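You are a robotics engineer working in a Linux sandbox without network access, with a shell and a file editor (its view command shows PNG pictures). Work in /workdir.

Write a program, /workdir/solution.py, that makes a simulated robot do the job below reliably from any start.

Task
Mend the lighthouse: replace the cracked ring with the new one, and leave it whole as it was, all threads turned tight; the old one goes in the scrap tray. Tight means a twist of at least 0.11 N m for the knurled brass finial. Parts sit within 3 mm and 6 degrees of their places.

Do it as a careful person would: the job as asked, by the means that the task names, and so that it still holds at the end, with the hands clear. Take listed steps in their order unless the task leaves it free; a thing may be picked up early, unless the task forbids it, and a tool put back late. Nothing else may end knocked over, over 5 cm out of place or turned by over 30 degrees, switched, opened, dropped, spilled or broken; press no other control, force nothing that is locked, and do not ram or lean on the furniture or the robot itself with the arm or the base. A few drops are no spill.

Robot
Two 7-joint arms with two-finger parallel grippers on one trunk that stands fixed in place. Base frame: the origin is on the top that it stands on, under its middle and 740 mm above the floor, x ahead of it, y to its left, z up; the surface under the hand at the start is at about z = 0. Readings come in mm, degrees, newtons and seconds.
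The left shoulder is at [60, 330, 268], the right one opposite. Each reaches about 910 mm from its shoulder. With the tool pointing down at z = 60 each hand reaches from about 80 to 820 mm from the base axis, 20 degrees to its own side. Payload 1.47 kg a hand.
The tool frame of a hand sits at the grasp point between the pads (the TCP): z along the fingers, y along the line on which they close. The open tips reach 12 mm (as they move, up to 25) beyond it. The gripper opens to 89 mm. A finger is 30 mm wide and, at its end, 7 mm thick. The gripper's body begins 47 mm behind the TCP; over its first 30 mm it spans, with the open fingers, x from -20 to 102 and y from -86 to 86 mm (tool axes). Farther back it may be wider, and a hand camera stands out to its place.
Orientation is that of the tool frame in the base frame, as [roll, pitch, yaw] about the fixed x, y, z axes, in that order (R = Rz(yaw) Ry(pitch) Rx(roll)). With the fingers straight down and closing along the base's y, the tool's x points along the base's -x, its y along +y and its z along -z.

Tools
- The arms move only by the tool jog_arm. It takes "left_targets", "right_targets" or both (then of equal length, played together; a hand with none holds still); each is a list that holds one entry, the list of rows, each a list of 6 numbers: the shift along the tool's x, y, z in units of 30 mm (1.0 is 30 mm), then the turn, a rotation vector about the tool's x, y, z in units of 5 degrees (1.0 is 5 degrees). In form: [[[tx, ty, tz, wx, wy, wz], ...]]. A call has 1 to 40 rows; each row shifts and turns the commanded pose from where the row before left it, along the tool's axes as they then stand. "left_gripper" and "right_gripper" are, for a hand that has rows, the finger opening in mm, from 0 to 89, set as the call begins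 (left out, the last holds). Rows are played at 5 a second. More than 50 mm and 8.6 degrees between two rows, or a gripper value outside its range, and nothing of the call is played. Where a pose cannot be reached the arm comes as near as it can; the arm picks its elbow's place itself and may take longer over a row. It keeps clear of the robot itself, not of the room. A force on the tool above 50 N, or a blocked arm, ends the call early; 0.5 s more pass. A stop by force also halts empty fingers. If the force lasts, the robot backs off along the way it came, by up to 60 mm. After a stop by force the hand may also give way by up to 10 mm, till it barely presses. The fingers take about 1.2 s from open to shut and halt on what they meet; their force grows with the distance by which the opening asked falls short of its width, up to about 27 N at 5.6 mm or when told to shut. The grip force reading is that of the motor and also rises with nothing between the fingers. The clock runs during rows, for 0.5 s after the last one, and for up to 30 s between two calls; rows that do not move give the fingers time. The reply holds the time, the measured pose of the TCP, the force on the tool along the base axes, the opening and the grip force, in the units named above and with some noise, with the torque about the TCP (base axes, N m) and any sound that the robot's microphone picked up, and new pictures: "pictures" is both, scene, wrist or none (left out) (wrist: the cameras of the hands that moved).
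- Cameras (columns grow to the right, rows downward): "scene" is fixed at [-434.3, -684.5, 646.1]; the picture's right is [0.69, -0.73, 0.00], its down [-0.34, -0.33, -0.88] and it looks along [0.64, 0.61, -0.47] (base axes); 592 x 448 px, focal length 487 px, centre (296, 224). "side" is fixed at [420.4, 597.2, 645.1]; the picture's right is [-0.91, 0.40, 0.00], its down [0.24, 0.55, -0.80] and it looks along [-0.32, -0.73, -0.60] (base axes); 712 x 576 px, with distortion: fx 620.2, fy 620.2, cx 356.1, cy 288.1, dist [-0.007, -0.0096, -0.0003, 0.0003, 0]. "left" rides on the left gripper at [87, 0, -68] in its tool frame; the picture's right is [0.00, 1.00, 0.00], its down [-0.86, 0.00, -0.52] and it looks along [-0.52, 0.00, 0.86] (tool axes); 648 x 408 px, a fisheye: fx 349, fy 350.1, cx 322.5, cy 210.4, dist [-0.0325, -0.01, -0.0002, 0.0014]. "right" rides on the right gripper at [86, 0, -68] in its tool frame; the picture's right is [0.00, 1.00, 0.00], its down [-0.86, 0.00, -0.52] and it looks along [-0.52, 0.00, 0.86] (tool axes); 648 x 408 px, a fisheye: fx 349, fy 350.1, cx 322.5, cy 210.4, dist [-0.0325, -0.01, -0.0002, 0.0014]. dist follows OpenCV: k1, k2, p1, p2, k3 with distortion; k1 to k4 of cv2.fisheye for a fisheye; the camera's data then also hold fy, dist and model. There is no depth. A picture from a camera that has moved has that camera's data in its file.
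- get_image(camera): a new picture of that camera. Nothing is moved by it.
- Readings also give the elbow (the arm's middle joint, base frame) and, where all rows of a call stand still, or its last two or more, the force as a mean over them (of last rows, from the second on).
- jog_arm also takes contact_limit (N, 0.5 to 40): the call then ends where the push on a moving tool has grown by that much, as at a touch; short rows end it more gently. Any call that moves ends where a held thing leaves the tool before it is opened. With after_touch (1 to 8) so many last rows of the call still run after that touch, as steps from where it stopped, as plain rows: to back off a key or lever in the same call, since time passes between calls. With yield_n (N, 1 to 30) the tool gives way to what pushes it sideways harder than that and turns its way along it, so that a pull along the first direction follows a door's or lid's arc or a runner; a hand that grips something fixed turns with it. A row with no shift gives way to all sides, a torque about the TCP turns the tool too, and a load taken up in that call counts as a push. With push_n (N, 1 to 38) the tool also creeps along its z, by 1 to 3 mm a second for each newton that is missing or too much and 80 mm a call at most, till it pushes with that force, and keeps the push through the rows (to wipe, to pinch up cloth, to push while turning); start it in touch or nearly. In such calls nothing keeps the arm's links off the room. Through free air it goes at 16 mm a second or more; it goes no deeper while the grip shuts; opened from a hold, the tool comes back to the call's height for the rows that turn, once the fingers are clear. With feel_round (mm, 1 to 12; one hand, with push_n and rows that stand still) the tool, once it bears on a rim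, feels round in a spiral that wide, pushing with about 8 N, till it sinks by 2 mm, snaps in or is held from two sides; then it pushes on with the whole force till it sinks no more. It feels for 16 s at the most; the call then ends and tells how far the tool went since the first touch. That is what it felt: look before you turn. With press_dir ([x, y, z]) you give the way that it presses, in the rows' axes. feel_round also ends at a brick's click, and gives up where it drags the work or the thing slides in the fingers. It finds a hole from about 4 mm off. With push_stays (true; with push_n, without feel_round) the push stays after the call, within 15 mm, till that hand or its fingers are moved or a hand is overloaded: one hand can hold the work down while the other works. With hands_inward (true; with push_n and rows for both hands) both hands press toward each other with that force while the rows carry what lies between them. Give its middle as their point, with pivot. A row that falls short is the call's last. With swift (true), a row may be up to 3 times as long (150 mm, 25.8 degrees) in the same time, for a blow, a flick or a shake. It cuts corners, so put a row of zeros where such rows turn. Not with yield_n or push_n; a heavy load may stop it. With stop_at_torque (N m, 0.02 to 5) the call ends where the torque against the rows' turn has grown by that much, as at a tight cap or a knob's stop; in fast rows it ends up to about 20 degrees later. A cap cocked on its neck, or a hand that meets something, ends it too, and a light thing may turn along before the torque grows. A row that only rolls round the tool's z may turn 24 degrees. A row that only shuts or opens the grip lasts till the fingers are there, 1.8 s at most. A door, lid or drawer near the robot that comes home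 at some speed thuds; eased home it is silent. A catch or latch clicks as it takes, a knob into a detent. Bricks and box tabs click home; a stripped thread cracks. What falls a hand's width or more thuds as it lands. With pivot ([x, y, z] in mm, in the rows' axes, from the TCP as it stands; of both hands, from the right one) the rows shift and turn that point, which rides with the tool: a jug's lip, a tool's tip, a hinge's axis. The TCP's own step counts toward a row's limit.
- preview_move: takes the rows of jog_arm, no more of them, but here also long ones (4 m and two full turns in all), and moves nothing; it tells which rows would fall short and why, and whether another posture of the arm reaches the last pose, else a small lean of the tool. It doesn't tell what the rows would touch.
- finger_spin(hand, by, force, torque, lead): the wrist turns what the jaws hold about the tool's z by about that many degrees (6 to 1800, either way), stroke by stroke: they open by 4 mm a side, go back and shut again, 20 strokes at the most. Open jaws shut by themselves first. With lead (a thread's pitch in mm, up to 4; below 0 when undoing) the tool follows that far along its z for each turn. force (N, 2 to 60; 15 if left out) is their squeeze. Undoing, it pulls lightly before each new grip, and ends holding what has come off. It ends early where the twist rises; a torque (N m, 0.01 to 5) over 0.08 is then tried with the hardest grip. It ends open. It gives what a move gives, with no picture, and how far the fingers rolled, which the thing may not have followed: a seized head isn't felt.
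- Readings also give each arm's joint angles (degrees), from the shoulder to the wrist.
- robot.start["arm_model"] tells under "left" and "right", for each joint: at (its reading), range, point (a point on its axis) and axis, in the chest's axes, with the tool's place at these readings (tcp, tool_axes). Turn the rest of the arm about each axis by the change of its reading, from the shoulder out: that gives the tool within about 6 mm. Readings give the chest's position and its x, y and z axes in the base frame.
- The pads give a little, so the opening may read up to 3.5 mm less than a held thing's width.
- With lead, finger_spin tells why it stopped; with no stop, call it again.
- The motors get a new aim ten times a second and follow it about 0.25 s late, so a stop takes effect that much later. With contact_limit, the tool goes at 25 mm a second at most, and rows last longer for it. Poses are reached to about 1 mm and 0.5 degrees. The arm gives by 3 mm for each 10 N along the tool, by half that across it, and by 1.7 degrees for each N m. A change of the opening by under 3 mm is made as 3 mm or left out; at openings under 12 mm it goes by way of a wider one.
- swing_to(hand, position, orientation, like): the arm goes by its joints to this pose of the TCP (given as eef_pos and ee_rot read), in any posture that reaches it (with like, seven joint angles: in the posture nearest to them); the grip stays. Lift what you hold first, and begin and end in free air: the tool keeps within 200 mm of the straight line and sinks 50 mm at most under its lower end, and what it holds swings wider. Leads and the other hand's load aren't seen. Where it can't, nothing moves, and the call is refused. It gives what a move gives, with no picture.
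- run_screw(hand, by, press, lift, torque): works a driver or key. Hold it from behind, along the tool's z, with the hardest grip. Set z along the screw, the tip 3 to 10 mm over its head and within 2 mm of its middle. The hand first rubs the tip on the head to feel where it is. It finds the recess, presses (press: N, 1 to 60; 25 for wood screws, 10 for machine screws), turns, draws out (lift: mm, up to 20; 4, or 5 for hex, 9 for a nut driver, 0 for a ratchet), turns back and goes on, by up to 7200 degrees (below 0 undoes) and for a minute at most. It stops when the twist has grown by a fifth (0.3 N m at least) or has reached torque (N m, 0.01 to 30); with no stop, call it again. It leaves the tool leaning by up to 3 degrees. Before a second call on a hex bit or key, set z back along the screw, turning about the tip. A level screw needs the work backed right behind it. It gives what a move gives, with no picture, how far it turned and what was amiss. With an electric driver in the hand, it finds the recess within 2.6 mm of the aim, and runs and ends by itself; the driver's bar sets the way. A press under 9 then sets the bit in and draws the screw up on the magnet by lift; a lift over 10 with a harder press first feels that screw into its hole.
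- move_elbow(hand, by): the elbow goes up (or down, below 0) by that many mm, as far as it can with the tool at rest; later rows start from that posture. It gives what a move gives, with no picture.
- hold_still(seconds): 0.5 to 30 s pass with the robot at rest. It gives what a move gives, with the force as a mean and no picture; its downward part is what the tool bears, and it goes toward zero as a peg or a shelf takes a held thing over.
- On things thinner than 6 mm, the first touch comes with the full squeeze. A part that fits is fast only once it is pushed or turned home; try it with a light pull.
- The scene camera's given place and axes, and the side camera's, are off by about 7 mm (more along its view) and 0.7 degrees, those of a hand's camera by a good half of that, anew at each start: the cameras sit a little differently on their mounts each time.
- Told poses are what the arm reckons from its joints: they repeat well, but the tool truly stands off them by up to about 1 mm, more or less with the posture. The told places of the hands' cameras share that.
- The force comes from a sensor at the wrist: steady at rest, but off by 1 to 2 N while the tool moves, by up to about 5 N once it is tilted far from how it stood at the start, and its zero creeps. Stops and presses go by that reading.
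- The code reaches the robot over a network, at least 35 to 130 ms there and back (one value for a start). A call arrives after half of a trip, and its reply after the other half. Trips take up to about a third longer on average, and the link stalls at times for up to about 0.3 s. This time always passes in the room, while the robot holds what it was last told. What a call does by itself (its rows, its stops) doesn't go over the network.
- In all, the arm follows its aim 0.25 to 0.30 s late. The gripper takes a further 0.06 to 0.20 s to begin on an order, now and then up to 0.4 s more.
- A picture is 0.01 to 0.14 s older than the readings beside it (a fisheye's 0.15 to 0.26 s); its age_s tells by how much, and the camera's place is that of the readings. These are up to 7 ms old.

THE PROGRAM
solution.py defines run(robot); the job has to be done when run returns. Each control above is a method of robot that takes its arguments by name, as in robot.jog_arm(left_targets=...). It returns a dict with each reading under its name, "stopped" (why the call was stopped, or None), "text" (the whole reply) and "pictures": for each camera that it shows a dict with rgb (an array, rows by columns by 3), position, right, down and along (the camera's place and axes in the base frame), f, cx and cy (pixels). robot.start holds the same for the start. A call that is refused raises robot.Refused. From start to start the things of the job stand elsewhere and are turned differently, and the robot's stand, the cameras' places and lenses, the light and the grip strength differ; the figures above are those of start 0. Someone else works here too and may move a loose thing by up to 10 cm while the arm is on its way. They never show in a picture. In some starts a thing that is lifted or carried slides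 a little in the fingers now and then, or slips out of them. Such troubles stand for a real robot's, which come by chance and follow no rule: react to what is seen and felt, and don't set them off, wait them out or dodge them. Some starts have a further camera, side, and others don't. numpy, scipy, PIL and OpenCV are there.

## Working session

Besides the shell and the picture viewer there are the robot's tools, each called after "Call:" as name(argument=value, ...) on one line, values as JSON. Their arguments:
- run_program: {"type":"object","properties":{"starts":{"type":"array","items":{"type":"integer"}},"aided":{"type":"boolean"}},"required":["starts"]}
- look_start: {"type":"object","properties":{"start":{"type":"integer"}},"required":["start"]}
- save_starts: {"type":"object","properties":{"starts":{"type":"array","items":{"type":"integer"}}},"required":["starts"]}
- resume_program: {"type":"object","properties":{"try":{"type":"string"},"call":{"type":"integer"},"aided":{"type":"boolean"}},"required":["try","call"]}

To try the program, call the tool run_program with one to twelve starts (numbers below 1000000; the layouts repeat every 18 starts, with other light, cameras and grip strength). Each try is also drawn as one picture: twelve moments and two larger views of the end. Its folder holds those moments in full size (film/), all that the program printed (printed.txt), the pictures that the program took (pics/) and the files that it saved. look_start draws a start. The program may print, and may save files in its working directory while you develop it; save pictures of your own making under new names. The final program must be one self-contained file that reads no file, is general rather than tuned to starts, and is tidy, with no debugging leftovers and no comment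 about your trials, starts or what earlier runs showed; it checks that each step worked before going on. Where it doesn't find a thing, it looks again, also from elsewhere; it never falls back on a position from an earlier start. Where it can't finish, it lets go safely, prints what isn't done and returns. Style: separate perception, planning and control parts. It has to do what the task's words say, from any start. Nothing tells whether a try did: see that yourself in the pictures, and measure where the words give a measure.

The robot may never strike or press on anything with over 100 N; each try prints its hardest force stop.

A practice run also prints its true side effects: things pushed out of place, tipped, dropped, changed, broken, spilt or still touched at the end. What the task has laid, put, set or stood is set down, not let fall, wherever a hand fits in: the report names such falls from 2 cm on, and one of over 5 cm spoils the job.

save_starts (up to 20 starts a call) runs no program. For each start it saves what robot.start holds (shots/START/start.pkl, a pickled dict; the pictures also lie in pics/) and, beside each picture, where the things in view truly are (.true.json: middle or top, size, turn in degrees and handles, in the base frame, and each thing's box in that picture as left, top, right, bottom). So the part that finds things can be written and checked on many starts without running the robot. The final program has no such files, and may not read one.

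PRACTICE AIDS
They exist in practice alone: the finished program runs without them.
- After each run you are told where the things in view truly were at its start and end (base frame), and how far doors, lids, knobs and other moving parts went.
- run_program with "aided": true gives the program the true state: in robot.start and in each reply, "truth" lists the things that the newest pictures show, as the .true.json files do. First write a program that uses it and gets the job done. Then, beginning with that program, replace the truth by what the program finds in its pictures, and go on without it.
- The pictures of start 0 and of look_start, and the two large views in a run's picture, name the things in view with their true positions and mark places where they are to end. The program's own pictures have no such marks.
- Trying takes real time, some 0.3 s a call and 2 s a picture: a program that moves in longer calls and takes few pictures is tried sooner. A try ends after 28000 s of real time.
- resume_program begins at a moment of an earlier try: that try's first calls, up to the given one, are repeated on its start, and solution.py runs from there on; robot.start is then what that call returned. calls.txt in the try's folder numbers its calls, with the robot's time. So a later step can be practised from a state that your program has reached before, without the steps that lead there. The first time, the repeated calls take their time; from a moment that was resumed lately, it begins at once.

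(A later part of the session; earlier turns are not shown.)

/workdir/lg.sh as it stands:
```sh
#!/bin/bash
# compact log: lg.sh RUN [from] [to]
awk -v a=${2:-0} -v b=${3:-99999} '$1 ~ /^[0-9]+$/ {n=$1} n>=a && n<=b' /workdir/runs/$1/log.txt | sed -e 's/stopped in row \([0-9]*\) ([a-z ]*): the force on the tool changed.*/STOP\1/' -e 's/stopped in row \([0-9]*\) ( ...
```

```bash
cd /workdir && cat src/f_job.py; cat dev/log.py
```

```text
# ======================================================================================
# Control: the job
# ======================================================================================

SEEN, SURE = 0.35, 0.55       # agreements: enough where a thing is expected, and where it is not
ATTEMPTS = 8                  # for each step


class Job:
    """Does the steps in their order. Each step looks, acts and checks, and can be taken up again."""

    def __init__(self, robot):
        self.robot = robot
        self.arms = [Arm(robot, side) for side in SHOULDERS]
        self.scene = Scene()
        self.planner = Planner(self.scene, self.arms, self.can_do)
        self.window_yaw = None    # of the cracked ring as it sat
        self.tight = False

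    def steps(self):
        scene = self.scene
        return [(self.survey,)] \
            + [(self.bring, part, 'table') for part in reversed(scene.upper)] \
            + [(self.bring, scene.old, 'tray')] \
            + [(self.bring, part, 'rod') for part in [scene.new] + scene.upper] \
            + [(self.tighten,), (self.check_scrap,)]

    def attempt(self, step, *arguments):
        for _ in range(ATTEMPTS):
            try:
                return step(*arguments)
            except Trouble as trouble:
                print(f'Trying again: {trouble}.')
                self.back_off()
        raise Trouble('a step failed too often')

    def unfinished(self):
        scene = self.scene
        wanted = [(scene.old, 'tray', 'in the scrap tray')] \
            + [(part, 'rod', 'on the lighthouse') for part in [scene.new] + scene.upper]
        return [f'the {part.name} is not {words}' for part, where, words in wanted if part.where != where] \
            + ([] if self.tight else ['the finial has not been tightened'])

    # ---- moving about

    def rest(self, arm):
        if not arm.resting:
            goal = Stance(arm.shoulder + at((340, 0.1 * arm.shoulder[1]), REST_HEIGHT), 0.0)
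            arm.go(self.planner.route(arm, goal))
            arm.resting = True

    def make_way_for(self, arm):
        for other in self.arms:
            if other is not arm:
                self.rest(other)

    def can_do(self, visit):
        self.make_way_for(visit.arm)
        return visit.arm.reaches(self.planner.route(visit.arm, visit.ready) + visit.stances()[1:])

    def travel(self, visit, opening=None):
        self.make_way_for(visit.arm)
        self.planner.failed.append(visit)
        visit.arm.go(self.planner.route(visit.arm, visit.ready), opening)
        self.planner.failed.pop()

    def back_off(self):
        """Bring a hand that is in among things back to free air; it lets go of what it has not taken."""
        for arm in self.arms:
            if arm.way_out is not None:
                if arm.part is None:
                    arm.set_fingers(max(arm.opening + 12, 36))
                self.come_out(arm)

    def come_out(self, arm):
        way_out, arm.way_out = arm.way_out, None
        if arm.part and gap(arm.origin, self.scene.rock.place) < 20:
            arm.relieve()
            if not arm.slide(way_out.point[2], 5.0):
                raise Trouble(f'the {arm.part.name} does not come off the rod')
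        else:
            arm.go([replace(arm.stance, point=way_out.point)])

    # ---- looking

    def look(self, arm):
        """A new picture; the hold of a held part is read from it, and the part is then left out."""
        view = arm.look()
        if arm.part:
            hold, score = fit_held(view, arm.part.shape, arm.hold)
            if score > SEEN:
                arm.hold = hold
            view.hide(arm.part.shape, *arm.hold.pose(view.origin, view.frame))
        elif arm.origin[2] > 150:
            self.scene.table.add(view)
        return view

    def locate(self, view, thing, reach=16.0):
        """Renew the place of a thing from a picture that should show it; returns how far it has moved."""
        seen = fit_upright(view, thing.shape, thing.place, reach)
        moved = gap(seen.place, thing.place)
        if seen.score < (SEEN if moved < 5 else SURE):
            thing.where = 'lost'
            raise Trouble(f'the {thing.name} is not where it was')
        thing.place = seen.place
        if thing is self.scene.tray:
            thing.yaw = seen.yaw
        return moved

    def find(self, thing, views=()):
        """Look from one place after another till two pictures from different sides agree on the thing."""
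        around = [] if thing.place is None else [thing.place + 70 * heading(a) for a in (0, 120, 240)]
        spots = around + [at((300, y), 0) for y in (0, 260, -260, 520, -520)]
        views, hints = list(views), []
        taken = self.scene.blocks([thing] + ([] if thing.kind is None else [self.scene.tray]))
        for _ in range(16):
            while spots and not views:
                visit = self.planner.lookout(self.arms, spots.pop(0), HIGH_WAY)
                if visit:
                    self.travel(visit, None if visit.arm.part else 89)
                    views.append(self.look(visit.arm))
            if not views:
                break
            view = views.pop(0)
            for seen in search(view, thing.shape):
                if seen.score < SURE or min(block.distance(seen.place + 10 * UP) for block in taken) < 10:
                    continue
                if any(gap(seen.place, place) < 35 and gap(view.position, eye) > 60 for place, eye in hints):
                    thing.where, thing.place = 'table', seen.place
                    thing.yaw = seen.yaw if thing.kind is None else thing.yaw
                    return
                hints.append((seen.place, view.position))
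                spots.insert(0, seen.place + 60 * unit(at(seen.place - view.position, 0)))
        raise Trouble(f'the {thing.name} is nowhere to be seen')

    def survey(self):
        """Bring both hands to rest and find the lighthouse, the tray and the new ring."""
        scene = self.scene
        leftward = sum(arm.origin[1] for arm in self.arms) > 0
        for arm in self.arms if leftward else self.arms[::-1]:
            self.rest(arm)
        views = [self.look(arm) for arm in self.arms]
        for thing in (scene.rock, scene.tray, scene.new):
            if thing.where == 'lost':
                self.find(thing, views)
        visit = self.planner.lookout(self.arms, scene.rock.place, HIGH_WAY)
        if visit:
            self.travel(visit)
            self.locate(self.look(visit.arm), scene.rock, 30)

    def calibrate(self, arm):
        """Find how the hand's camera sits on its mount, from four pictures of the lighthouse."""
        visit = self.planner.sweep([arm], +1)
        first = visit.ready.at_height(200)
        stances = [replace(first, az=first.az + visit.sweep / 2).at_height(310)] \
            + [replace(first, az=first.az + share * visit.sweep) for share in (0, 1, 0.5)]
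        views = []
        for stance in stances:
            self.travel(replace(visit, ready=stance), 89)
            views.append(self.look(arm))
        stack = [part.kind for part in self.scene.stack()]
        self.scene.rock.where = 'lost'
        self.scene.rock.place = calibrate(views, self.scene.rock.place, stack[-2:] if FINIAL in stack else stack[-1:])
        self.scene.rock.where = 'table'

    def read_windows(self, ring):
        """The yaw of a ring's windows, from as many sides as it takes to be sure."""
        votes, sides = np.zeros(90), []
        arms = [arm for arm in self.arms if arm.camera.calibrated]
        for _ in range(4):
            place = self.scene.place_of(ring)
            visit = self.planner.lookout(arms, place, 185 if ring.where == 'rod' else 130, 35, sides)
            if visit is None:
                break
            self.travel(visit, 89)
            view = self.look(visit.arm)
            self.locate(view, self.scene.rock if ring.where == 'rod' else ring)
            votes += window_votes(view, self.scene.place_of(ring))
            sides.append(visit.goal.az)
            if window_yaw(votes) is not None:
                return window_yaw(votes)
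        print(f'The windows of the {ring.name} could not be made out.')
        return 0.0

    # ---- taking and putting

    def bring(self, part, where):
        """Get a part onto the table, into the tray or onto the rod, from wherever it is."""
        scene = self.scene
        for _ in range(6):
            if part.where == where:
                return
            arm = next((arm for arm in self.arms if arm.part is part), None)
            lost = [thing for thing in (scene.rock, scene.tray, part) if thing.where == 'lost']
            if lost:
                self.find(lost[0])
            elif arm is None:
                self.fetch(part, where)
            else:
                visit = None if where == 'table' else self.planner.put(arm, part, where)
                if visit is None:
                    self.set_down(self.planner.park(arm, part, hand_over=where != 'table'), 'table')
                elif where == 'tray':
                    self.set_down(visit, where)
                else:
                    self.thread_on(visit)
        if part.where != where:
            raise Trouble(f'the {part.name} has not got to its place')

    def fetch(self, part, where):
        scene = self.scene
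        if part is scene.old and self.window_yaw is None:
            self.window_yaw = self.read_windows(part)
        if part is scene.new:
            part.yaw = self.read_windows(part) - self.window_yaw
        visit = self.planner.pick(part, where)
        if not visit.arm.camera.calibrated:
            self.calibrate(visit.arm)
        self.take(visit, part)

    def sight(self, view, part):
        """Where a part that is about to be taken stands."""
        if part.where != 'rod':
            self.locate(view, part)
            return part.place
        self.locate(view, self.scene.rock)
        seen = fit_on_rod(view, part.shape, self.scene.rock.place, part.kind.seat)
        if seen.score < 0.25:
            part.where, part.place = 'lost', self.scene.rock.place
            raise Trouble(f'the {part.name} is not on the lighthouse')
        raised = seen.place[2] - part.kind.seat
        return self.scene.seat(part) + (raised * UP if raised > 1.5 else 0)

    def take(self, visit, part):
        """Go down round a part, grip it and lift it clear."""
        arm, kind, usual = visit.arm, part.kind, Hold.usual(part.kind)
        self.travel(visit, kind.width + kind.spare)
        place = self.sight(self.look(arm), part)
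        if gap(place, visit.place) > 25:
            raise Trouble(f'the {part.name} has been moved')
        visit = make_visit(arm, place, part.where, usual, visit.goal.az, visit.sweep)
        self.go_in(visit)
        if part.where != 'rod':
            self.locate(self.look(arm), part, 8)
            place = part.place
        if visit.sweep:
            hold = self.unscrew(visit)
        else:
            arm.trim(usual.stance(place, visit.goal.az))
            hold = Hold((place - arm.origin) @ arm.frame * [1, 0, 1], usual.tilt)
            arm.set_fingers(0)
            if not arm.grips(kind):
                raise Trouble(f'the fingers missed the {part.name}')
        arm.part, arm.hold, arm.taken_at = part, hold, arm.stance.az
        part.where = 'hand'
        self.come_out(arm)

    def go_in(self, visit):
        """From ready to the goal, slowly wherever the hand may touch something."""
        arm = visit.arm
        arm.trim(visit.ready, 2.0)
        arm.way_out = visit.ready
        if arm.feel(visit.goal) and arm.origin[2] > visit.goal.point[2] + 2.5:
            self.planner.failed.append(visit)
            raise Trouble('the hand touched something on its way down')

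    def let_go(self, arm, where, wider=14.0):
        """Open the fingers, note how the part now stands and come out."""
        part, arm.part = arm.part, None
        part.where, part.yaw = where, part.yaw + arm.stance.az - arm.taken_at
        part.place = arm.hold.pose(arm.origin, arm.frame)[0]
        arm.set_fingers(part.kind.width + wider)
        self.come_out(arm)

    def set_down(self, visit, where):
        """Stand the held part on the table or in the tray."""
        arm, part, scene, place = visit.arm, visit.arm.part, self.scene, visit.place
        self.travel(visit)
        view = self.look(arm)
        if where == 'tray':
            if self.locate(view, scene.tray, 24) > 30:
                raise Trouble('the tray has been moved')
            place = at(scene.tray.place, TRAY_FLOOR)
        elif shows_something(view, place, 50):
            scene.shunned.append(Block(place, 30, 30))
            raise Trouble('the spot on the table is taken')
        visit = make_visit(arm, place, where, arm.hold, visit.goal.az)
        self.go_in(replace(visit, goal=visit.goal.shifted(7 * UP)))
        if not arm.feel(visit.goal.shifted(-8 * UP), 1.2, 2.5):
            raise Trouble(f'the {part.name} met nothing to stand on')
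        arm.relieve()
        self.let_go(arm, where, 11 if where == 'tray' else 16)
        part.place = at(part.place, place[2])
        self.locate(self.look(arm), part)

    def thread_on(self, visit):
        """Lower the held part over the rod onto its seat; the finial is screwed down."""
        arm, part, scene = visit.arm, visit.arm.part, self.scene
        self.travel(visit)
        for nudge in [np.zeros(3)] * 2 + list(circle(2.0, n=6)):
            if not nudge.any():
                self.aim(arm, part, visit.goal.az)
            above = arm.hold.stance(at(scene.rock.place + nudge, ROD_TOP + 5), visit.goal.az)
            arm.way_out = above.shifted(19 * UP)
            arm.trim(above)
            arm.slide(above.point[2] - 17, 1.2)
            depth = ROD_TOP - arm.hold.pose(arm.origin, arm.frame)[0][2]
            if depth > (1.5 if visit.sweep else 8):
                break
            self.come_out(arm)
        else:
            raise Trouble(f'the {part.name} does not go onto the rod')
        if visit.sweep:
            arm.part, part.where = None, 'rod'
            arm.roll(visit.sweep, THREAD_PITCH * visit.sweep / 360, stop_at_torque=0.1)
            arm.set_fingers(FINIAL.width + 13)
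            self.come_out(arm)
            return
        seated = arm.hold.stance(scene.seat(part), visit.goal.az).point[2]
        if not (arm.slide(seated + 7, 5.0) and not arm.slide(seated - 6, 1.2) and arm.origin[2] < seated + 4):
            raise Trouble(f'the {part.name} does not come down on its seat')
        self.let_go(arm, 'rod', part.kind.spare)
        if self.sight(self.look(arm), part)[2] > part.kind.seat + 3:
            print(f'The {part.name} does not look seated.')

    def aim(self, arm, part, az):
        """Hover over the rod till a picture shows the held part upright above it."""
        for _ in range(3):
            self.locate(self.look(arm), self.scene.rock)
            ready = make_visit(arm, self.scene.seat(part), 'rod', arm.hold, az).ready
            if gap(ready.point, arm.origin) < 4 and abs(ready.tilt - arm.stance.tilt) < 3:
                return
            arm.go([ready])

    def check_scrap(self):
        """See that the cracked ring lies in the tray."""
        scene = self.scene
        self.bring(scene.old, 'tray')

    # ---- the finial

    def roll_back(self, arm, goal):
        """Let go of the finial and bring the open hand round to where the next stroke begins."""
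        if arm.opening < FINIAL.width + 8 or abs(goal.az - arm.stance.az) > 3:
            rise = goal.point[2] - arm.origin[2] + arm.push[2] / PUSH_STIFFNESS
            arm.roll(goal.az - arm.stance.az, rise, FINIAL.width + 12)
        arm.trim(goal, 1.1)

    def stroke(self, arm, angle, rise, **stops):
        """Grip the finial and turn it; tells whether a stop ended the turn."""
        stopped = arm.roll(angle, rise, 0, **stops)
        if not arm.grips(FINIAL):
            arm.set_fingers(0)
        if not arm.grips(FINIAL):
            raise Trouble('the fingers missed the finial')
        return stopped

    def unscrew(self, visit):
        """Undo the finial stroke by stroke, each with a light pull, till it follows; returns its hold."""
        arm, usual = visit.arm, Hold.usual(FINIAL)
        lead = THREAD_PITCH * visit.sweep / 360
        for z in visit.place[2] + np.arange(0, 9, lead):
            goal = usual.stance(at(visit.place, min(z, THREAD_START - lead)), visit.goal.az)
            self.roll_back(arm, goal.shifted(-1.5 * UP) if z < FINIAL.seat + 1 else goal)
            offset = (at(visit.place, THREAD_START - lead / 2) - arm.origin) @ arm.frame * [1, 0, 1]
            self.stroke(arm, visit.sweep, lead + 2.0)
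            if arm.push[2] > -1.6 and not arm.feel(arm.stance.shifted(7 * UP), 1.0, 2.5):
                return Hold(offset, 0.0)
        raise Trouble('the finial does not come off')

    def tighten(self):
        """Run the finial down its thread till it bears, then turn it tight."""
        scene, finial = self.scene, self.scene.finial
        self.bring(finial, 'rod')
        if scene.rock.where == 'lost':
            self.find(scene.rock)
        visit = self.planner.sweep([arm for arm in self.arms if arm.camera.calibrated], -1)
        arm = visit.arm
        self.travel(visit, FINIAL.width + 12)
        self.sight(self.look(arm), finial)
        visit = make_visit(arm, scene.seat(finial) - 2 * UP, 'rod', Hold.usual(FINIAL), visit.goal.az, visit.sweep)
        self.go_in(visit)
        twist = turns = 0.0
        while turns < 9 and twist < TIGHT + 0.015:
            self.roll_back(arm, visit.goal)
            bears = self.stroke(arm, visit.sweep, THREAD_PITCH * visit.sweep / 360, stop_at_torque=0.07)
            turns += max(visit.goal.az - arm.stance.az, 45) / 360
            if bears:
                twist = self.wring(arm, visit.goal)
        arm.set_fingers(FINIAL.width + 12)
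        self.come_out(arm)
        if self.sight(self.look(arm), finial)[2] > FINIAL.seat + 2.5:
            raise Trouble('the finial has not come down on the roof')
        if twist < TIGHT:
            raise Trouble('the finial does not get tight')
        self.tight = True

    def wring(self, arm, goal):
        """With a fresh grip, turn the finial on in small steps; returns the greatest twist that it bore."""
        self.roll_back(arm, goal)
        zero = arm.mean_twist()
        arm.set_fingers(0)
        twists = []
        while len(twists) < 10:
            arm.roll(-6.0)
            twists.append(arm.mean_twist() - zero)
            if len(twists) > 1 and max(twists) < 0.03:
                break
        print((np.array(twists) * 1000).round())
        return max(twists)

    def wind_up(self):
        """Set down whatever a hand still holds and bring both hands clear."""
        for arm in self.arms:
            try:
                self.back_off()
                if arm.part:
                    self.attempt(self.bring, arm.part, 'table')
                self.rest(arm)
            except (Trouble, self.robot.Refused) as trouble:
                print(f'The {arm.side} hand could not be brought to rest: {trouble}.')


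def run(robot):
    job = Job(robot)
    try:
        for step in job.steps():
            job.attempt(*step)
    except (Trouble, robot.Refused) as trouble:
        print(f'Giving up: {trouble}.')
    job.wind_up()
    missing = job.unfinished()
    print('Not done: ' + '; '.join(missing) + '.' if missing else 'The lighthouse is mended.')


# ---------------- dev logging ----------------
import pickle, sys, time, traceback
_L = open('log.txt', 'w', buffering=1); _S = {'n': 0, 'truth': {}, 'job': None}
np.set_printoptions(suppress=True, precision=1, linewidth=200)
_TN = {'red': ('new ring', 'cracked ring'), 'dark': ('railed gallery',), 'green': ('lighthouse roof',), 'blue': ('lighthouse rock',), 'grey': ('mayak scrap',)}
def _log(*a): print(*a, file=_L)
def _who(k=2): return '<'.join(f.name for f in traceback.extract_stack()[::-1][k:k + 4] if not f.name.startswith('_') and f.name not in ('attempt', 'do', 'run'))
def _true(shape, near):
    names = _TN.get(shape.colour) or (('lighthouse lantern',) if shape.framed else ('knurled brass finial',))
    out = []
    for n in names:
        t = _S['truth'].get(n)
        if t:
            p = np.array(t.get('centre', t.get('top')), float)
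            p[2] = 0 if shape.colour in ('blue', 'grey') else p[2] - shape.height / 2
            out.append((np.linalg.norm(p - near), p, t))
    return min(out, key=lambda o: o[0])[1:] if out else (None, None)
class _Robot:
    def __init__(s, r): s._r = r; s.start = r.start; s.Refused = r.Refused; s.n = 0
    def __getattr__(s, name):
        f = getattr(s._r, name)
        def call(**k):
            r = f(**k); s.n += 1
            if name == 'get_image':
                _S['truth'] = {t['name']: t for t in r.get('truth') or []}; _S['pic'] = r['pictures'][k['camera']]
            elif name == 'preview_move':
                if 'fall short' in r['text']: _log(s.n, '  preview no:', r['text'].replace('\n', ' ')[:150])
            elif name != 'hold_still' or 'look' not in _who():
                h = 'left' if 'left_targets' in k else 'right' if 'right_targets' in k else _S.get('h'); _S['h'] = h
                extra = [l for l in r['text'].split('\n') if not l.startswith(('left', 'right', 'chest', 't:', 'truth'))]
                _log(s.n, r['t'], h[0], _who(), r[h + '_eef_pos'], r[h + '_ee_rot'], 'F', r[h + '_contact_force'], 'T', r[h + '_ft_torque'][2], 'op', r[h + '_opening'], r[h + '_finger_force'], 'J7', r[h + '_joint angles'][6], (r['stopped'] or '')[:70], *[e[:110] for e in extra if 'sound' in e or 'hear' in e or 'micro' in e])
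            return r
        return call
_look0 = Arm.look
def _look(self):
    v = _look0(self); c = self.camera
    pic = dict(_S['pic']); pic['rgb'] = cv2.imencode('.png', v.rgb)[1]
    pickle.dump(dict(pic=pic, pose=(v.origin, v.told_frame), opening=self.opening, truth=list(_S['truth'].values()), tag=_who(), side=self.side, cam=(c.place, c.axes, c.lean, c.tint), part=self.part and self.part.name, hold=self.part and (self.hold.offset, self.hold.tilt)), open(f"shot_{_S['n']:03d}.pkl", 'wb'))
    _log('PIC', _S['n'], _who()); _S['n'] += 1
    return v
Arm.look = _look
_fu0, _fh0, _wy0 = fit_upright, fit_held, window_yaw
def fit_upright(view, shape, near, *a, **k):
    s = _fu0(view, shape, near, *a, **k)
    if sys._getframe(1).f_code.co_name != 'search' or s.score > 0.5:
        p, t = _true(shape, s.place)
        _log('   fit', shape.colour, s.place, f'{s.score:.2f} moved {gap(s.place, near):.1f}', '' if p is None else f"err {s.place - p} tilt {t.get('tilt')} yaw {t.get('yaw')}")
    return s
def fit_held(view, shape, last):
    h, s = _fh0(view, shape, last)
    o = h.pose(view.origin, view.frame)[0]; p, t = _true(shape, o)
    _log('   held', shape.colour, h.offset, f'{h.tilt:.1f} score {s:.2f} change', h.offset - last.offset, '' if p is None else f"err {(o - p) @ view.frame} tilt {t.get('tilt')} yaw {t.get('yaw')}")
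    return h, s
def window_yaw(votes):
    y = _wy0(votes); _log('   windows', y, votes.max().round(3), votes[abs(wrap(np.arange(90) - np.argmax(votes), 90)) > 15].max().round(3)); return y
_fr0 = fit_on_rod
def fit_on_rod(view, shape, foot, lowest):
    s = _fr0(view, shape, foot, lowest); p, t = _true(shape, s.place)
    _log('   onrod', shape.colour, s.place, f'{s.score:.2f}', '' if p is None else f"err {s.place - p} tilt {t.get('tilt')} yaw {t.get('yaw')}")
    return s
RESUME = None
_steps0 = Job.steps
class _P(pickle.Pickler):
    def persistent_id(s, o):
        if isinstance(o, _Robot): return 'robot'
        if isinstance(o, type) and globals().get(o.__name__) is o: return o.__name__
        if isinstance(o, (Kind, Shape)): return next((n for n in ('RING', 'GALLERY', 'LANTERN', 'ROOF', 'FINIAL', 'SEA', 'TRAY') if globals()[n] is o), None) or next(n + '.shape' for n in ('RING', 'GALLERY', 'LANTERN', 'ROOF', 'FINIAL') if globals()[n].shape is o)
        if isinstance(o, dict) and 'text' in o: return 'reply'
def _steps(self):
    first = 0
    if RESUME:
        u = pickle.Unpickler(open(f'/workdir/runs/{RESUME[0]}/state_{RESUME[1]:02d}.pkl', 'rb'))
        u.persistent_load = lambda k: self.robot if k == 'robot' else self.robot.start if k == 'reply' else eval(k)
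        self.__dict__.update(u.load()); self.planner = Planner(self.scene, self.arms, self.can_do); first = RESUME[1]
    for k, step in list(enumerate(_steps0(self)))[first:]:
        _log('STEP', k, step[0].__name__, *[getattr(a, 'name', a) for a in step[1:]], 'after call', self.robot.n)
        _P(open(f'state_{k:02d}.pkl', 'wb')).dump({a: b for a, b in self.__dict__.items() if a not in ('planner', 'robot')})
        yield step
Job.steps = _steps
_run0, _print0 = run, print
def print(*a, **k):
    _print0(*a, **k)
    if 'file' not in k: _print0('PRINT', *a, file=_L)
def run(robot):
    t = time.time(); r = _Robot(robot)
    if RESUME: r.start = dict(robot.hold_still(seconds=0.5), pictures={h: robot.get_image(camera=h)['pictures'][h] for h in SHOULDERS})
    try: _run0(r)
    finally: print('calls', r.n, 'pics', _S['n'], 'real', round(time.time() - t))
```

```bash
cd /workdir && ls runs; ls runs/016_start6 | head -30; grep -n "STEP\|fit blue" runs/016_start6/log.txt | cut -c1-150; echo; grep -n "STEP\|fit blue" runs/016_start0/log.txt | cut -c1-150
```

```text
002_start3
003_start3
004_start3
005_start3
006_start3
007_start3
008_start3
009_start3
010_start0
010_start1
010_start2
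010_start3
010_start4
010_start5
011_start0
011_start7
012_start0
012_start6
013_start3
013_start4
013_start5
014_start3
015_start3
016_start0
016_start2
016_start6
calls.txt
film
film.png
log.txt
pics
printed.txt
shot_000.pkl
shot_001.pkl
shot_002.pkl
shot_003.pkl
shot_004.pkl
shot_005.pkl
shot_006.pkl
shot_007.pkl
shot_008.pkl
shot_009.pkl
shot_010.pkl
shot_011.pkl
shot_012.pkl
shot_013.pkl
shot_014.pkl
shot_015.pkl
shot_016.pkl
shot_017.pkl
shot_018.pkl
shot_019.pkl
shot_020.pkl
shot_021.pkl
shot_022.pkl
shot_023.pkl
1:STEP 0 survey after call 0
6:   fit blue [237.1 251.5   0. ] 0.79 moved 1.3 err [-2.9  1.5  0. ] tilt 0 yaw -90.0
7:   fit blue [241.7 259.9   0. ] 0.53 moved 4.4 err [1.7 9.9 0. ] tilt 0 yaw -90.0
11:   fit blue [235.9 254.    0. ] 0.98 moved 2.0 err [-4.1  4.   0. ] tilt 0 yaw -90.0
41:   fit blue [237.2 250.8   0. ] 0.91 moved 3.5 err [-2.8  0.8  0. ] tilt 0 yaw -90.0
42:STEP 1 bring finial table after call 42
55:   fit blue [237.  250.1   0. ] 0.84 moved 0.7 err [-3.   0.1  0. ] tilt 0 yaw -90.0
56:   fit blue [240.1 253.    0. ] 0.77 moved 3.7 err [0.1 3.  0. ] tilt 0 yaw -90.0
57:   fit blue [240.  246.7   0. ] 0.77 moved 5.0 err [ 0.  -3.3  0. ] tilt 0 yaw -90.0
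58:   fit blue [237.2 250.1   0. ] 0.77 moved 0.7 err [-2.8  0.1  0. ] tilt 0 yaw -90.0
61:   fit blue [239.5 249.5   0. ] 0.76 moved 0.7 err [-0.5 -0.5  0. ] tilt 0 yaw -90.0
114:STEP 2 bring roof table after call 115
117:   fit blue [236.7 250.9   0. ] 0.75 moved 3.1 err [-0.3 -0.1  0. ] tilt 0 yaw -60.0
134:STEP 3 bring lantern table after call 135
137:   fit blue [236.9 250.7   0. ] 0.76 moved 0.3 err [-0.1 -0.3  0. ] tilt 0 yaw -60.0
153:STEP 4 bring gallery table after call 154
156:   fit blue [236.8 251.2   0. ] 0.75 moved 0.5 err [-0.2  0.2  0. ] tilt 0 yaw -60.0
180:STEP 5 bring cracked ring tray after call 182
183:   fit blue [236.7 251.7   0. ] 0.80 moved 0.5 err [-0.3  0.7  0. ] tilt 0 yaw -60.0
188:   fit blue [237.4 250.2   0. ] 0.97 moved 1.6 err [ 0.4 -0.8  0. ] tilt 0 yaw -60.0
210:STEP 6 bring new ring rod after call 211
228:   fit blue [237.7 250.3   0. ] 0.97 moved 0.3 err [ 0.7 -0.7  0. ] tilt 0 yaw -60.0
239:   fit blue [237.8 250.3   0. ] 0.97 moved 0.2 err [ 0.8 -0.7  0. ] tilt 0 yaw -60.0
258:   fit blue [237.5 250.1   0. ] 0.97 moved 0.3 err [ 0.5 -0.9  0. ] tilt 0 yaw -60.0
260:STEP 7 bring gallery rod after call 259
272:   fit blue [237.  250.8   0. ] 0.88 moved 0.9 err [ 0.  -0.2  0. ] tilt 0 yaw -60.0
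282:   fit blue [236.9 251.1   0. ] 0.88 moved 0.3 err [-0.1  0.1  0. ] tilt 0 yaw -60.0
298:   fit blue [236.8 250.8   0. ] 0.75 moved 0.4 err [-0.2 -0.2  0. ] tilt 0 yaw -60.0
300:STEP 8 bring lantern rod after call 298
313:   fit blue [237.1 250.8   0. ] 0.76 moved 0.3 err [ 0.1 -0.2  0. ] tilt 0 yaw -60.0
324:   fit blue [236.9 251.    0. ] 0.76 moved 0.3 err [-0.1  0.   0. ] tilt 0 yaw -60.0
326:STEP 9 bring roof rod after call 324
340:   fit blue [236.9 251.1   0. ] 0.75 moved 0.1 err [-0.1  0.1  0. ] tilt 0 yaw -60.0
355:   fit blue [236.8 251.    0. ] 0.76 moved 0.1 err [-0.2 -0.   0. ] tilt 0 yaw -60.0
357:STEP 10 bring finial rod after call 355
370:   fit blue [236.6 251.    0. ] 0.76 moved 0.2 err [-0.4  0.   0. ] tilt 0 yaw -60.0
380:STEP 11 tighten after call 379
383:   fit blue [236.9 250.9   0. ] 0.75 moved 0.3 err [-0.1 -0.1  0. ] tilt 0 yaw -60.0
482:   fit blue [237.5 250.4   0. ] 0.76 moved 0.7 err [ 0.5 -0.6  0. ] tilt 0 yaw -61.0
484:STEP 12 check_scrap after call 479

1:STEP 0 survey after call 0
6:   fit blue [ 145.4 -153.3    0. ] 0.81 moved 1.9 
9:   fit blue [ 141.8 -153.3    0. ] 0.97 moved 2.5 err [ 1.8 -3.3  0. ] tilt 0 yaw -90.0
17:   fit blue [ 142.2 -152.7    0. ] 0.86 moved 0.7 err [ 2.2 -2.7  0. ] tilt 0 yaw -90.0
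18:STEP 1 bring finial table after call 14
55:   fit blue [ 146.  -144.9    0. ] 0.81 moved 8.7 err [6.  5.1 0. ] tilt 0 yaw -90.0
56:   fit blue [ 143.7 -154.9    0. ] 0.68 moved 2.7 err [ 3.7 -4.9  0. ] tilt 0 yaw -90.0
57:   fit blue [ 136.  -144.1    0. ] 0.68 moved 10.6 err [-4.   5.9  0. ] tilt 0 yaw -90.0
58:   fit blue [ 146.7 -146.2    0. ] 0.67 moved 7.9 err [6.7 3.8 0. ] tilt 0 yaw -90.0
61:   fit blue [ 140.  -149.2    0. ] 0.76 moved 0.4 err [0.  0.8 0. ] tilt 0 yaw -90.0
113:STEP 2 bring roof table after call 110
116:   fit blue [ 142.4 -149.5    0. ] 0.75 moved 2.4 err [-0.6  0.5  0. ] tilt 0 yaw -46.0
132:STEP 3 bring lantern table after call 129
135:   fit blue [ 142.6 -149.5    0. ] 0.76 moved 0.3 err [-0.4  0.5  0. ] tilt 0 yaw -46.0
153:STEP 4 bring gallery table after call 150
156:   fit blue [ 142.7 -149.6    0. ] 0.75 moved 0.1 err [-0.3  0.4  0. ] tilt 0 yaw -46.0
174:STEP 5 bring cracked ring tray after call 171
177:   fit blue [ 142.9 -149.6    0. ] 0.81 moved 0.2 err [-0.1  0.4  0. ] tilt 0 yaw -46.0
182:   fit blue [ 142.4 -149.9    0. ] 0.97 moved 0.7 err [-0.6  0.1  0. ] tilt 0 yaw -46.0
201:STEP 6 bring new ring rod after call 197
218:   fit blue [ 142.5 -149.8    0. ] 0.97 moved 0.2 err [-0.5  0.2  0. ] tilt 0 yaw -46.0
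229:   fit blue [ 142.3 -149.9    0. ] 0.97 moved 0.2 err [-0.7  0.1  0. ] tilt 0 yaw -46.0
231:STEP 7 bring gallery rod after call 226
304:   fit blue [ 142.2 -150.3    0. ] 0.95 moved 0.4 err [-0.8 -0.3  0. ] tilt 0 yaw -46.0
315:   fit blue [ 142.2 -150.3    0. ] 0.75 moved 0.0 err [-0.8 -0.3  0. ] tilt 0 yaw -46.0
317:STEP 8 bring lantern rod after call 324
329:   fit blue [ 142.3 -150.1    0. ] 0.77 moved 0.2 err [-0.7 -0.1  0. ] tilt 0 yaw -46.0
344:   fit blue [ 142.4 -150.2    0. ] 0.77 moved 0.1 err [-0.6 -0.2  0. ] tilt 0 yaw -46.0
346:STEP 9 bring roof rod after call 353
359:   fit blue [ 142.7 -150.6    0. ] 0.76 moved 0.5 err [-0.3 -0.6  0. ] tilt 0 yaw -46.0
370:   fit blue [ 142.3 -150.6    0. ] 0.75 moved 0.4 err [-0.7 -0.6  0. ] tilt 0 yaw -46.0
372:STEP 10 bring finial rod after call 379
385:   fit blue [ 142.3 -150.4    0. ] 0.76 moved 0.2 err [-0.7 -0.4  0. ] tilt 0 yaw -46.0
394:STEP 11 tighten after call 402
397:   fit blue [ 142.9 -151.5    0. ] 0.76 moved 1.2 err [-0.1 -0.5  0. ] tilt 0 yaw -47.0
690:   fit blue [ 142.5 -150.8    0. ] 0.76 moved 0.8 err [-0.5  0.2  0. ] tilt 0 yaw -55.0
692:STEP 12 check_scrap after call 691
```

```bash
cd /workdir && ./lg.sh 016_start6 30 130
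```

```text
31 45.6 l go<rest [400.5,362.2,399.6] [0.3,-0.1] F [0.0,0.2,0.0] T 0.0 op 88.9 0.0 
32   preview no: right hand would fall short: row 10 (row 10: the arm is stretched; short by 15.0 mm and 1.0 degrees; another posture of the arm reaches the last pose)
33   preview no: right hand would fall short: row 10 (row 10: the arm is stretched; short by 17.0 mm and 1.0 degrees; another posture of the arm reaches the last pose)
34   preview no: right hand would fall short: row 10 (row 10: the arm is stretched; short by 17.0 mm and 2.0 degrees; another posture of the arm reaches the last pose)
35   preview no: right hand would fall short: row 10 (row 10: the arm is stretched; short by 17.0 mm and 1.0 degrees; another posture of the arm reaches the last pose)
36   preview no: right hand would fall short: row 10 (row 10: the arm is stretched; short by 17.0 mm and 2.0 degrees; another posture of the arm reaches the last pose)
37   preview no: right hand would fall short: row 10 (row 10: the arm is stretched; short by 15.0 mm and 0.0 degrees; another posture of the arm reaches the last pose)
38   preview no: right hand would fall short: row 10 (row 10: the arm is stretched; short by 15.0 mm and 2.0 degrees; another posture of the arm reaches the last pose)
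40 49.0 l go<travel [235.4,254.8,344.1] [-0.3,-23.2] F [0.2,0.2,-0.1] T 0.01 op 88.9 0.0 
PIC 5 look<survey
   fit blue [237.2 250.8   0. ] 0.91 moved 3.5 err [-2.8  0.8  0. ] tilt 0 yaw -90.0
STEP 1 bring finial table after call 42
43 53.1 l go<rest [400.4,362.7,399.9] [0.2,-0.2] F [0.0,0.1,-0.2] T 0.0 op 88.9 0.0 
44   preview no: right hand would fall short: row 11,12,13,14,15,16,17,18,19,20 (row 11: joint 4 at its end (1 is at the shoulder); short by 27.0 mm and 0.0 d
45   preview no: right hand would fall short: row 20 (row 20: the arm would meet the other arm; short by 0.0 mm and 16.0 degrees; no clear posture reaches the last pos
46   preview no: right hand would fall short: row 10,19,20 (row 10: the arm is stretched; short by 8.0 mm and 0.0 degrees; no clear posture reaches the last pose fro
49 56.5 l go<travel [237.2,250.5,309.5] [-0.3,-3.9] F [0.1,0.0,-0.1] T 0.0 op 88.9 0.1 
PIC 6 look<calibrate
52 61.9 l go<travel [236.9,250.4,199.5] [-0.1,-94.3] F [0.0,0.0,0.0] T 0.01 op 88.9 0.0 
PIC 7 look<calibrate
55 69.3 l go<travel [237.5,249.9,200.5] [0.1,86.1] F [0.0,0.2,-0.1] T 0.0 op 88.9 0.0 
PIC 8 look<calibrate
58 74.3 l go<travel [236.6,251.2,200.1] [0.1,-4.2] F [0.2,0.1,-0.1] T 0.01 op 88.9 0.0 
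PIC 9 look<calibrate
   fit blue [237.  250.1   0. ] 0.84 moved 0.7 err [-3.   0.1  0. ] tilt 0 yaw -90.0
   fit blue [240.1 253.    0. ] 0.77 moved 3.7 err [0.1 3.  0. ] tilt 0 yaw -90.0
   fit blue [240.  246.7   0. ] 0.77 moved 5.0 err [ 0.  -3.3  0. ] tilt 0 yaw -90.0
   fit blue [237.2 250.1   0. ] 0.77 moved 0.7 err [-2.8  0.1  0. ] tilt 0 yaw -90.0
61 79.5 l go<travel [237.3,250.6,197.1] [0.3,-94.1] F [0.3,0.1,-0.1] T 0.0 op 39.3 0.1 
PIC 10 look<take
   fit blue [239.5 249.5   0. ] 0.76 moved 0.7 err [-0.5 -0.5  0. ] tilt 0 yaw -90.0
   onrod yellow [239.7 249.5 137.3] 0.91 err [-0.3 -0.5  0.3] tilt 0 yaw -90.0
64 81.9 l go<trim [239.4,249.5,197.0] [-0.2,-94.0] F [0.1,0.1,-0.4] T 0.0 op 39.3 0.1 
65 84.3 l feel<go_in [239.2,249.4,165.4] [-0.2,-94.0] F [0.1,0.1,0.0] T 0.0 op 39.3 0.1 
66 85.5 l go<trim [239.9,250.1,163.0] [0.1,-94.3] F [0.0,0.0,-0.1] T 0.0 op 39.3 0.0 
67 89.5 l roll<stroke<unscrew [240.3,249.7,163.6] [-0.4,85.7] F [0.9,-0.5,-4.4] T 0.02 op 22.9 23.6 
68 93.5 l roll<roll_back<unscrew [239.8,249.9,163.9] [0.4,-94.1] F [0.1,0.1,-0.1] T 0.0 op 34.8 0.0 
69 97.2 l roll<stroke<unscrew [239.8,249.9,164.5] [-0.4,85.7] F [0.7,-0.6,-5.5] T 0.02 op 22.9 23.2 
70 101.2 l roll<roll_back<unscrew [239.6,249.3,165.6] [0.1,-94.2] F [0.1,0.0,-0.2] T 0.0 op 34.8 0.0 
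71 104.8 l roll<stroke<unscrew [238.4,249.6,166.5] [-0.1,86.4] F [-4.4,0.1,-1.2] T 0.02 op 22.9 23.2 
72 105.9 l feel<unscrew [237.6,249.3,166.1] [-0.1,86.7] F [-5.8,-0.7,0.2] T -0.01 op 22.9 23.1 STOP3
73 109.9 l roll<roll_back<unscrew [239.9,249.8,167.0] [0.1,-94.7] F [0.1,0.2,-0.3] T 0.0 op 34.8 0.1 
74 111.0 l go<trim [239.1,249.7,165.6] [0.1,-94.1] F [0.2,0.2,-0.4] T 0.0 op 34.8 0.0 
75 114.6 l roll<stroke<unscrew [239.6,249.1,167.1] [0.2,85.6] F [2.6,-2.8,-4.6] T -0.02 op 22.9 23.3 
76 118.4 l roll<roll_back<unscrew [239.3,249.6,166.3] [0.2,-93.9] F [0.0,0.1,-0.2] T 0.0 op 34.8 0.0 
77 122.2 l roll<stroke<unscrew [239.1,250.5,167.3] [-0.4,86.1] F [1.9,2.8,-1.4] T -0.01 op 22.9 23.1 
78 123.4 l feel<unscrew [238.4,250.5,167.3] [-0.5,86.2] F [-4.4,2.6,-0.1] T 0.0 op 22.9 22.7 STOP3
79 127.4 l roll<roll_back<unscrew [239.6,249.6,167.4] [0.0,-94.2] F [0.1,0.3,-0.2] T 0.0 op 34.8 0.0 
80 131.2 l roll<stroke<unscrew [238.1,249.9,168.7] [-0.4,86.2] F [-4.6,2.9,-0.1] T -0.02 op 22.9 22.9 
81 132.4 l feel<unscrew [238.6,250.7,167.9] [-0.4,86.2] F [-3.5,2.6,-0.2] T 0.0 op 22.9 23.0 STOP4
82 136.4 l roll<roll_back<unscrew [239.0,249.8,168.6] [0.0,-94.4] F [-0.1,0.2,-0.3] T 0.0 op 34.8 0.0 
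83 137.6 l go<trim [240.0,248.6,167.6] [0.1,-94.3] F [0.1,0.3,-0.2] T 0.0 op 34.8 0.1 
84 141.2 l roll<stroke<unscrew [239.8,249.0,167.8] [-0.2,85.9] F [0.1,1.2,-9.4] T 0.0 op 22.9 22.7 
85 145.7 l roll<roll_back<unscrew [240.1,249.0,167.8] [0.3,-94.3] F [0.0,0.2,-0.2] T 0.0 op 34.8 0.1 
86 149.2 l roll<stroke<unscrew [240.5,249.2,168.5] [-0.1,86.1] F [1.5,-0.2,-3.6] T 0.01 op 22.9 23.2 
87 152.8 l roll<roll_back<unscrew [240.5,249.1,169.7] [-0.1,-94.5] F [0.0,0.0,-0.1] T 0.0 op 34.8 0.1 
88 154.0 l go<trim [239.0,249.1,168.2] [0.5,-93.9] F [-0.1,0.1,-0.1] T 0.0 op 34.8 0.1 
89 157.6 l roll<stroke<unscrew [237.0,250.2,168.9] [0.0,86.2] F [-3.7,0.4,-0.8] T -0.01 op 22.9 22.9 
90 158.7 l feel<unscrew [237.3,250.0,169.1] [-0.1,86.0] F [-5.6,1.8,0.1] T 0.0 op 22.9 22.5 STOP3
91 162.7 l roll<roll_back<unscrew [238.6,249.1,168.6] [0.3,-94.1] F [-0.1,0.2,-0.1] T 0.01 op 34.8 0.1 
92 166.3 l roll<stroke<unscrew [238.5,249.2,168.9] [-0.2,86.1] F [-0.2,-0.8,-6.0] T 0.02 op 22.9 22.3 
93 170.3 l roll<roll_back<unscrew [239.0,249.4,170.7] [0.1,-94.2] F [-0.1,0.2,-0.1] T 0.0 op 34.8 0.0 
94 171.5 l go<trim [238.8,249.4,169.7] [0.1,-94.1] F [-0.1,0.1,-0.1] T 0.01 op 34.8 0.0 
95 175.3 l roll<stroke<unscrew [240.1,249.5,170.4] [-0.3,86.3] F [2.8,0.0,-4.5] T -0.01 op 22.9 22.5 
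96 179.3 l roll<roll_back<unscrew [239.1,249.4,170.0] [0.2,-94.4] F [0.0,0.0,-0.1] T 0.01 op 34.8 0.0 
97 183.0 l roll<stroke<unscrew [237.8,251.0,171.2] [-0.4,85.7] F [-3.8,3.3,-0.3] T -0.02 op 22.9 23.1 
98 184.3 l feel<unscrew [237.6,251.4,171.0] [-0.5,85.7] F [-4.6,3.7,0.0] T -0.02 op 22.9 22.7 STOP3
99 188.3 l roll<roll_back<unscrew [239.4,249.6,170.3] [-0.1,-94.3] F [-0.1,0.0,-0.2] T 0.0 op 34.8 0.1 
100 191.9 l roll<stroke<unscrew [239.2,249.5,172.8] [-0.2,85.7] F [-0.2,0.2,-0.7] T -0.01 op 22.9 22.9 
101 194.3 l feel<unscrew [239.2,249.8,180.2] [-0.2,85.7] F [-0.1,0.0,-0.9] T -0.01 op 22.9 23.2 
102 195.3 l wait<relieve<come_out<take [239.1,249.8,180.1] [-0.2,85.7] F [-0.2,0.0,-0.7] T 0.0 op 22.9 22.2 
103 197.1 l feel<slide [239.6,249.8,197.0] [-0.2,85.7] F [-0.2,0.1,-0.6] T 0.0 op 22.9 22.8 
105 201.2 l go<travel [418.4,368.7,133.1] [0.2,6.1] F [-0.2,0.0,-0.5] T 0.0 op 22.9 22.4 
PIC 11 look<set_down
   held yellow [-0.9 -0.2 26.6] 1.4 score 0.79 change [-0.9 -0.2 -0.9] err [ 0.3  0.3 -0.4] tilt 1 yaw 14.0
108 203.6 l go<trim [422.9,369.4,131.4] [0.9,6.2] F [-0.1,0.0,-0.4] T 0.0 op 22.9 22.8 
109 208.6 l feel<go_in [420.5,369.0,33.7] [1.5,6.1] F [-0.1,0.1,-0.1] T 0.0 op 22.9 22.4 
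110 210.8 l feel<set_down [420.7,368.8,26.9] [2.0,6.2] F [-0.4,0.1,0.6] T 0.01 op 22.9 22.8 STOP8
111 211.8 l wait<relieve<set_down [420.7,368.8,26.9] [2.0,6.1] F [-0.4,0.3,0.5] T 0.01 op 22.9 23.1 
112 213.2 l set_fingers<let_go<set_down [420.7,368.8,26.9] [2.0,6.1] F [-0.3,0.2,0.3] T 0.01 op 38.7 0.1 
113 214.8 l go<come_out [422.1,369.9,131.3] [2.0,6.2] F [-0.2,0.2,0.1] T 0.0 op 38.7 0.0 
PIC 12 look<set_down
   fit yellow [419.  368.9   0. ] 0.96 moved 0.2 err [ 0.  -0.1  0. ] tilt 0 yaw 14.0
STEP 2 bring roof table after call 115
117 219.0 l go<travel [239.5,248.6,193.5] [-0.2,16.0] F [-0.1,0.2,0.0] T 0.0 op 64.0 0.1 
PIC 13 look<take
   fit blue [236.7 250.9   0. ] 0.75 moved 3.1 err [-0.3 -0.1  0. ] tilt 0 yaw -60.0
   onrod green [237.3 250.8 117. ] 0.93 err [ 0.3 -0.2 -0. ] tilt 0 yaw -60.0
120 221.4 l go<trim [237.1,250.7,195.2] [0.0,16.0] F [-0.1,0.1,-0.1] T -0.01 op 64.0 0.1 
121 224.6 l feel<go_in [236.5,250.8,141.1] [-0.2,16.0] F [-0.2,0.1,0.2] T 0.0 op 64.0 0.0 
122 226.2 l set_fingers<take [236.7,250.6,141.4] [0.0,15.9] F [-0.1,0.0,0.2] T 0.0 op 47.3 22.8 
123 227.2 l wait<relieve<come_out<take [236.7,250.7,141.4] [0.0,15.9] F [-0.2,-0.1,0.1] T 0.0 op 47.3 22.3 
124 230.4 l feel<slide [237.1,250.9,194.2] [0.0,15.9] F [0.0,0.1,-0.4] T 0.0 op 47.3 22.2 
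126 234.7 l go<travel [196.1,51.3,129.2] [-0.1,-64.1] F [-0.3,0.2,-0.1] T 0.0 op 47.3 22.3 
PIC 14 look<set_down
   held green [ 0.4 -0.1 24.4] 0.3 score 0.76 change [ 0.2 -0.1  0.3] err [ 0.1 -0.3  0.2] tilt 0 yaw -140.0
129 240.8 l feel<go_in [196.6,51.0,31.7] [-0.1,-64.0] F [-0.3,0.0,-0.1] T 0.0 op 47.3 22.6 
130 243.1 l feel<set_down [196.5,50.7,24.3] [0.3,-63.9] F [-0.1,0.0,0.0] T 0.01 op 47.3 21.9 STOP8
```

```bash
cd /workdir && cat dev/base.py; cat runs/016_start6/printed.txt | tail -40; sed -n 60,70p runs/016_start6/calls.txt | cut -c1-200; ./lg.sh 016_start0 52 70
```

```text
import numpy as np, cv2, pickle, time
from scipy.spatial.transform import Rotation as Rot
def rpy(a): return Rot.from_euler('xyz',a,degrees=True).as_matrix()
def to_rpy(R): return Rot.from_matrix(R).as_euler('xyz',degrees=True).tolist()
def hand_R(az,tilt=0.):
    """camera side (tool +x) toward azimuth az; tilt>0 leans the wrist toward az"""
    R=rpy([180,0,az])
    return R@Rot.from_euler('y',-tilt,degrees=True).as_matrix()
class X:
    def __init__(s,robot):
        s.r=robot; s.last=robot.start; s.n=0; s.cmd={h:s.pose(h) for h in('left','right')}
    def pose(s,h): return np.array(s.last[h+'_eef_pos']),rpy(s.last[h+'_ee_rot'])
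    def rows(s,h,p,R,step=30,ang=7):
        p0,R0=s.pose(h); p=np.array(p,float)
        w=Rot.from_matrix(R0.T@R).as_rotvec()
        n=int(max(1,np.ceil(np.linalg.norm(p-p0)/step),np.ceil(np.degrees(np.linalg.norm(w))/ang)))
        rows=[];Rc=R0
        for i in range(n):
            rows.append((Rc.T@(p-p0)/n/30).tolist()+(np.degrees(w)/n/5).tolist())
            Rc=Rc@Rot.from_rotvec(w/n).as_matrix()
        return rows
    def jog(s,h,rows,grip=None,**k):
        if grip is not None: k[h+'_gripper']=grip
        s.last=s.r.jog_arm(**{h+'_targets':[rows]},**k)
        p,R=s.cmd[h]
        for r in rows:
            p=p+R@np.array(r[:3])*30; R=R@Rot.from_rotvec(np.array(r[3:])*5,degrees=True).as_matrix()
        if s.last['stopped'] or 'push_n' in k: p=s.pose(h)[0]
        if s.last['stopped'] and 'stop_at_torque' in k: R=s.pose(h)[1]
        s.cmd[h]=(p,R)
        return s.last
    def move(s,h,p,R,step=30,ang=7,grip=None,**k):
        rows=s.rows(h,p,R,step,ang)
        for i in range(0,len(rows),40): s.jog(h,rows[i:i+40],grip,**k)
        q,Q=s.pose(h)
        print('move',h,np.round(p,1),'err',np.round(q-p,1),round(np.degrees(Rot.from_matrix(Q.T@R).magnitude()),1),'F',s.last[h+'_contact_force'],'T',s.last[h+'_ft_torque'],'op',s.last[h+'_opening'],s.last[h+'_finger_force'],'J7',s.last[h+'_joint angles'][6],(s.last['stopped'] or '')[:60])
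        return s.last
    def grip(s,h,w):
        s.jog(h,[[0]*6]*3,w); print('grip',w,s.last[h+'_opening'],s.last[h+'_finger_force'],s.last[h+'_contact_force'],s.last[h+'_ft_torque'],s.last[h+'_eef_pos'])
    def shot(s,h,tag=''):
        r=s.r.get_image(camera=h)
        d=dict(pic=r['pictures'][h],pose=s.pose(h) if h in('left','right') else None,truth=r.get('truth'),tag=tag,opening=s.last.get(h+'_opening'))
        pickle.dump(d,open(f'shot_{s.n:03d}_{h}_{tag}.pkl','wb')); s.n+=1
        return r
def tr(x,*names):
    T={t['name']:t for t in x.r.get_image(camera='scene')['truth']}
    print('   truth',*[(k,t.get('centre'),t.get('yaw'),t.get('tilt')) for k in names for n,t in T.items() if k in n])
    return T
def u(a): return np.array([np.cos(np.radians(a)),np.sin(np.radians(a)),0])
def brief(r):
    print('\n'.join('   | '+l for l in r['text'].split('\n') if not l.startswith(('left','right','chest','t:'))))
    print('   t',r['t'],r['stopped'],[ (h,r[h+'_eef_pos'],r[h+'_ee_rot'],r[h+'_contact_force'],r[h+'_ft_torque'],r[h+'_opening'],r[h+'_finger_force']) for h in ('right',)])
def ext(w): return 12+55*(np.sqrt(1-((35.465-(88.8-w)/2)/55)**2)-0.7643)
Trying again: the gallery is not where it was.
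[97. 80. 30. 97. 63. 47. 93. 93. 67. 77.]
[ 57.  73.  10.  47.  43.  37. 133.  83.  73. -70.]
The lighthouse is mended.
calls 480 pics 52 real 895
60 75.4 s get_image
61 79.5 s jog_arm
62 80.5 s hold_still
63 80.6 s get_image
64 81.9 s jog_arm
65 84.3 s jog_arm
66 85.5 s jog_arm
67 89.5 s jog_arm
68 93.5 s jog_arm
69 97.2 s jog_arm
70 101.2 s jog_arm
54 56.2 r go<travel [142.8,-152.4,199.3] [0.2,65.2] F [0.2,0.1,0.0] T 0.01 op 88.8 0.1 
PIC 7 look<calibrate
   fit blue [ 146.  -144.9    0. ] 0.81 moved 8.7 err [6.  5.1 0. ] tilt 0 yaw -90.0
   fit blue [ 143.7 -154.9    0. ] 0.68 moved 2.7 err [ 3.7 -4.9  0. ] tilt 0 yaw -90.0
   fit blue [ 136.  -144.1    0. ] 0.68 moved 10.6 err [-4.   5.9  0. ] tilt 0 yaw -90.0
   fit blue [ 146.7 -146.2    0. ] 0.67 moved 7.9 err [6.7 3.8 0. ] tilt 0 yaw -90.0
57 61.7 r go<travel [142.1,-152.5,197.6] [0.3,-25.0] F [0.0,-0.1,0.1] T 0.01 op 38.9 0.1 
PIC 8 look<take
   fit blue [ 140.  -149.2    0. ] 0.76 moved 0.4 err [0.  0.8 0. ] tilt 0 yaw -90.0
   onrod yellow [ 140.  -149.3  136.9] 0.93 err [ 0.   0.7 -0.1] tilt 0 yaw -90.0
60 64.2 r go<trim [139.7,-149.9,197.8] [-0.2,-25.0] F [0.3,-0.2,0.2] T 0.0 op 38.9 0.0 
61 66.7 r feel<go_in [140.0,-149.2,164.7] [-0.2,-25.0] F [0.1,0.1,0.2] T 0.02 op 38.9 0.1 
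62 67.9 r go<trim [140.2,-149.1,162.2] [0.3,-24.5] F [0.1,0.1,0.2] T 0.0 op 38.9 0.1 
63 71.7 r roll<stroke<unscrew [139.9,-149.5,162.6] [0.0,155.3] F [1.2,-0.3,-6.7] T 0.02 op 22.8 26.6 
64 75.9 r roll<roll_back<unscrew [140.7,-149.0,164.1] [0.3,-24.9] F [0.2,0.0,0.2] T 0.01 op 34.8 0.0 
65 79.8 r roll<stroke<unscrew [140.4,-149.7,165.1] [0.2,155.5] F [-0.3,-3.7,0.1] T 0.01 op 22.8 27.1 
66 80.8 r feel<unscrew [140.2,-149.9,165.0] [0.1,155.4] F [-3.0,-4.5,0.3] T -0.02 op 22.8 26.9 STOP2
67 84.8 r roll<roll_back<unscrew [140.4,-149.0,165.8] [0.0,-25.1] F [0.3,0.2,0.0] T 0.02 op 34.8 0.1 
68 88.4 r roll<stroke<unscrew [140.7,-150.0,166.5] [0.0,154.9] F [1.5,-3.6,-2.8] T -0.01 op 22.8 26.8 
69 92.9 r roll<roll_back<unscrew [140.2,-148.7,166.5] [0.3,-24.9] F [0.3,0.0,0.0] T 0.01 op 34.8 0.1 
70 96.7 r roll<stroke<unscrew [140.2,-148.8,166.9] [-0.1,155.2] F [-1.6,0.3,-6.1] T 0.01 op 22.8 27.0 
```

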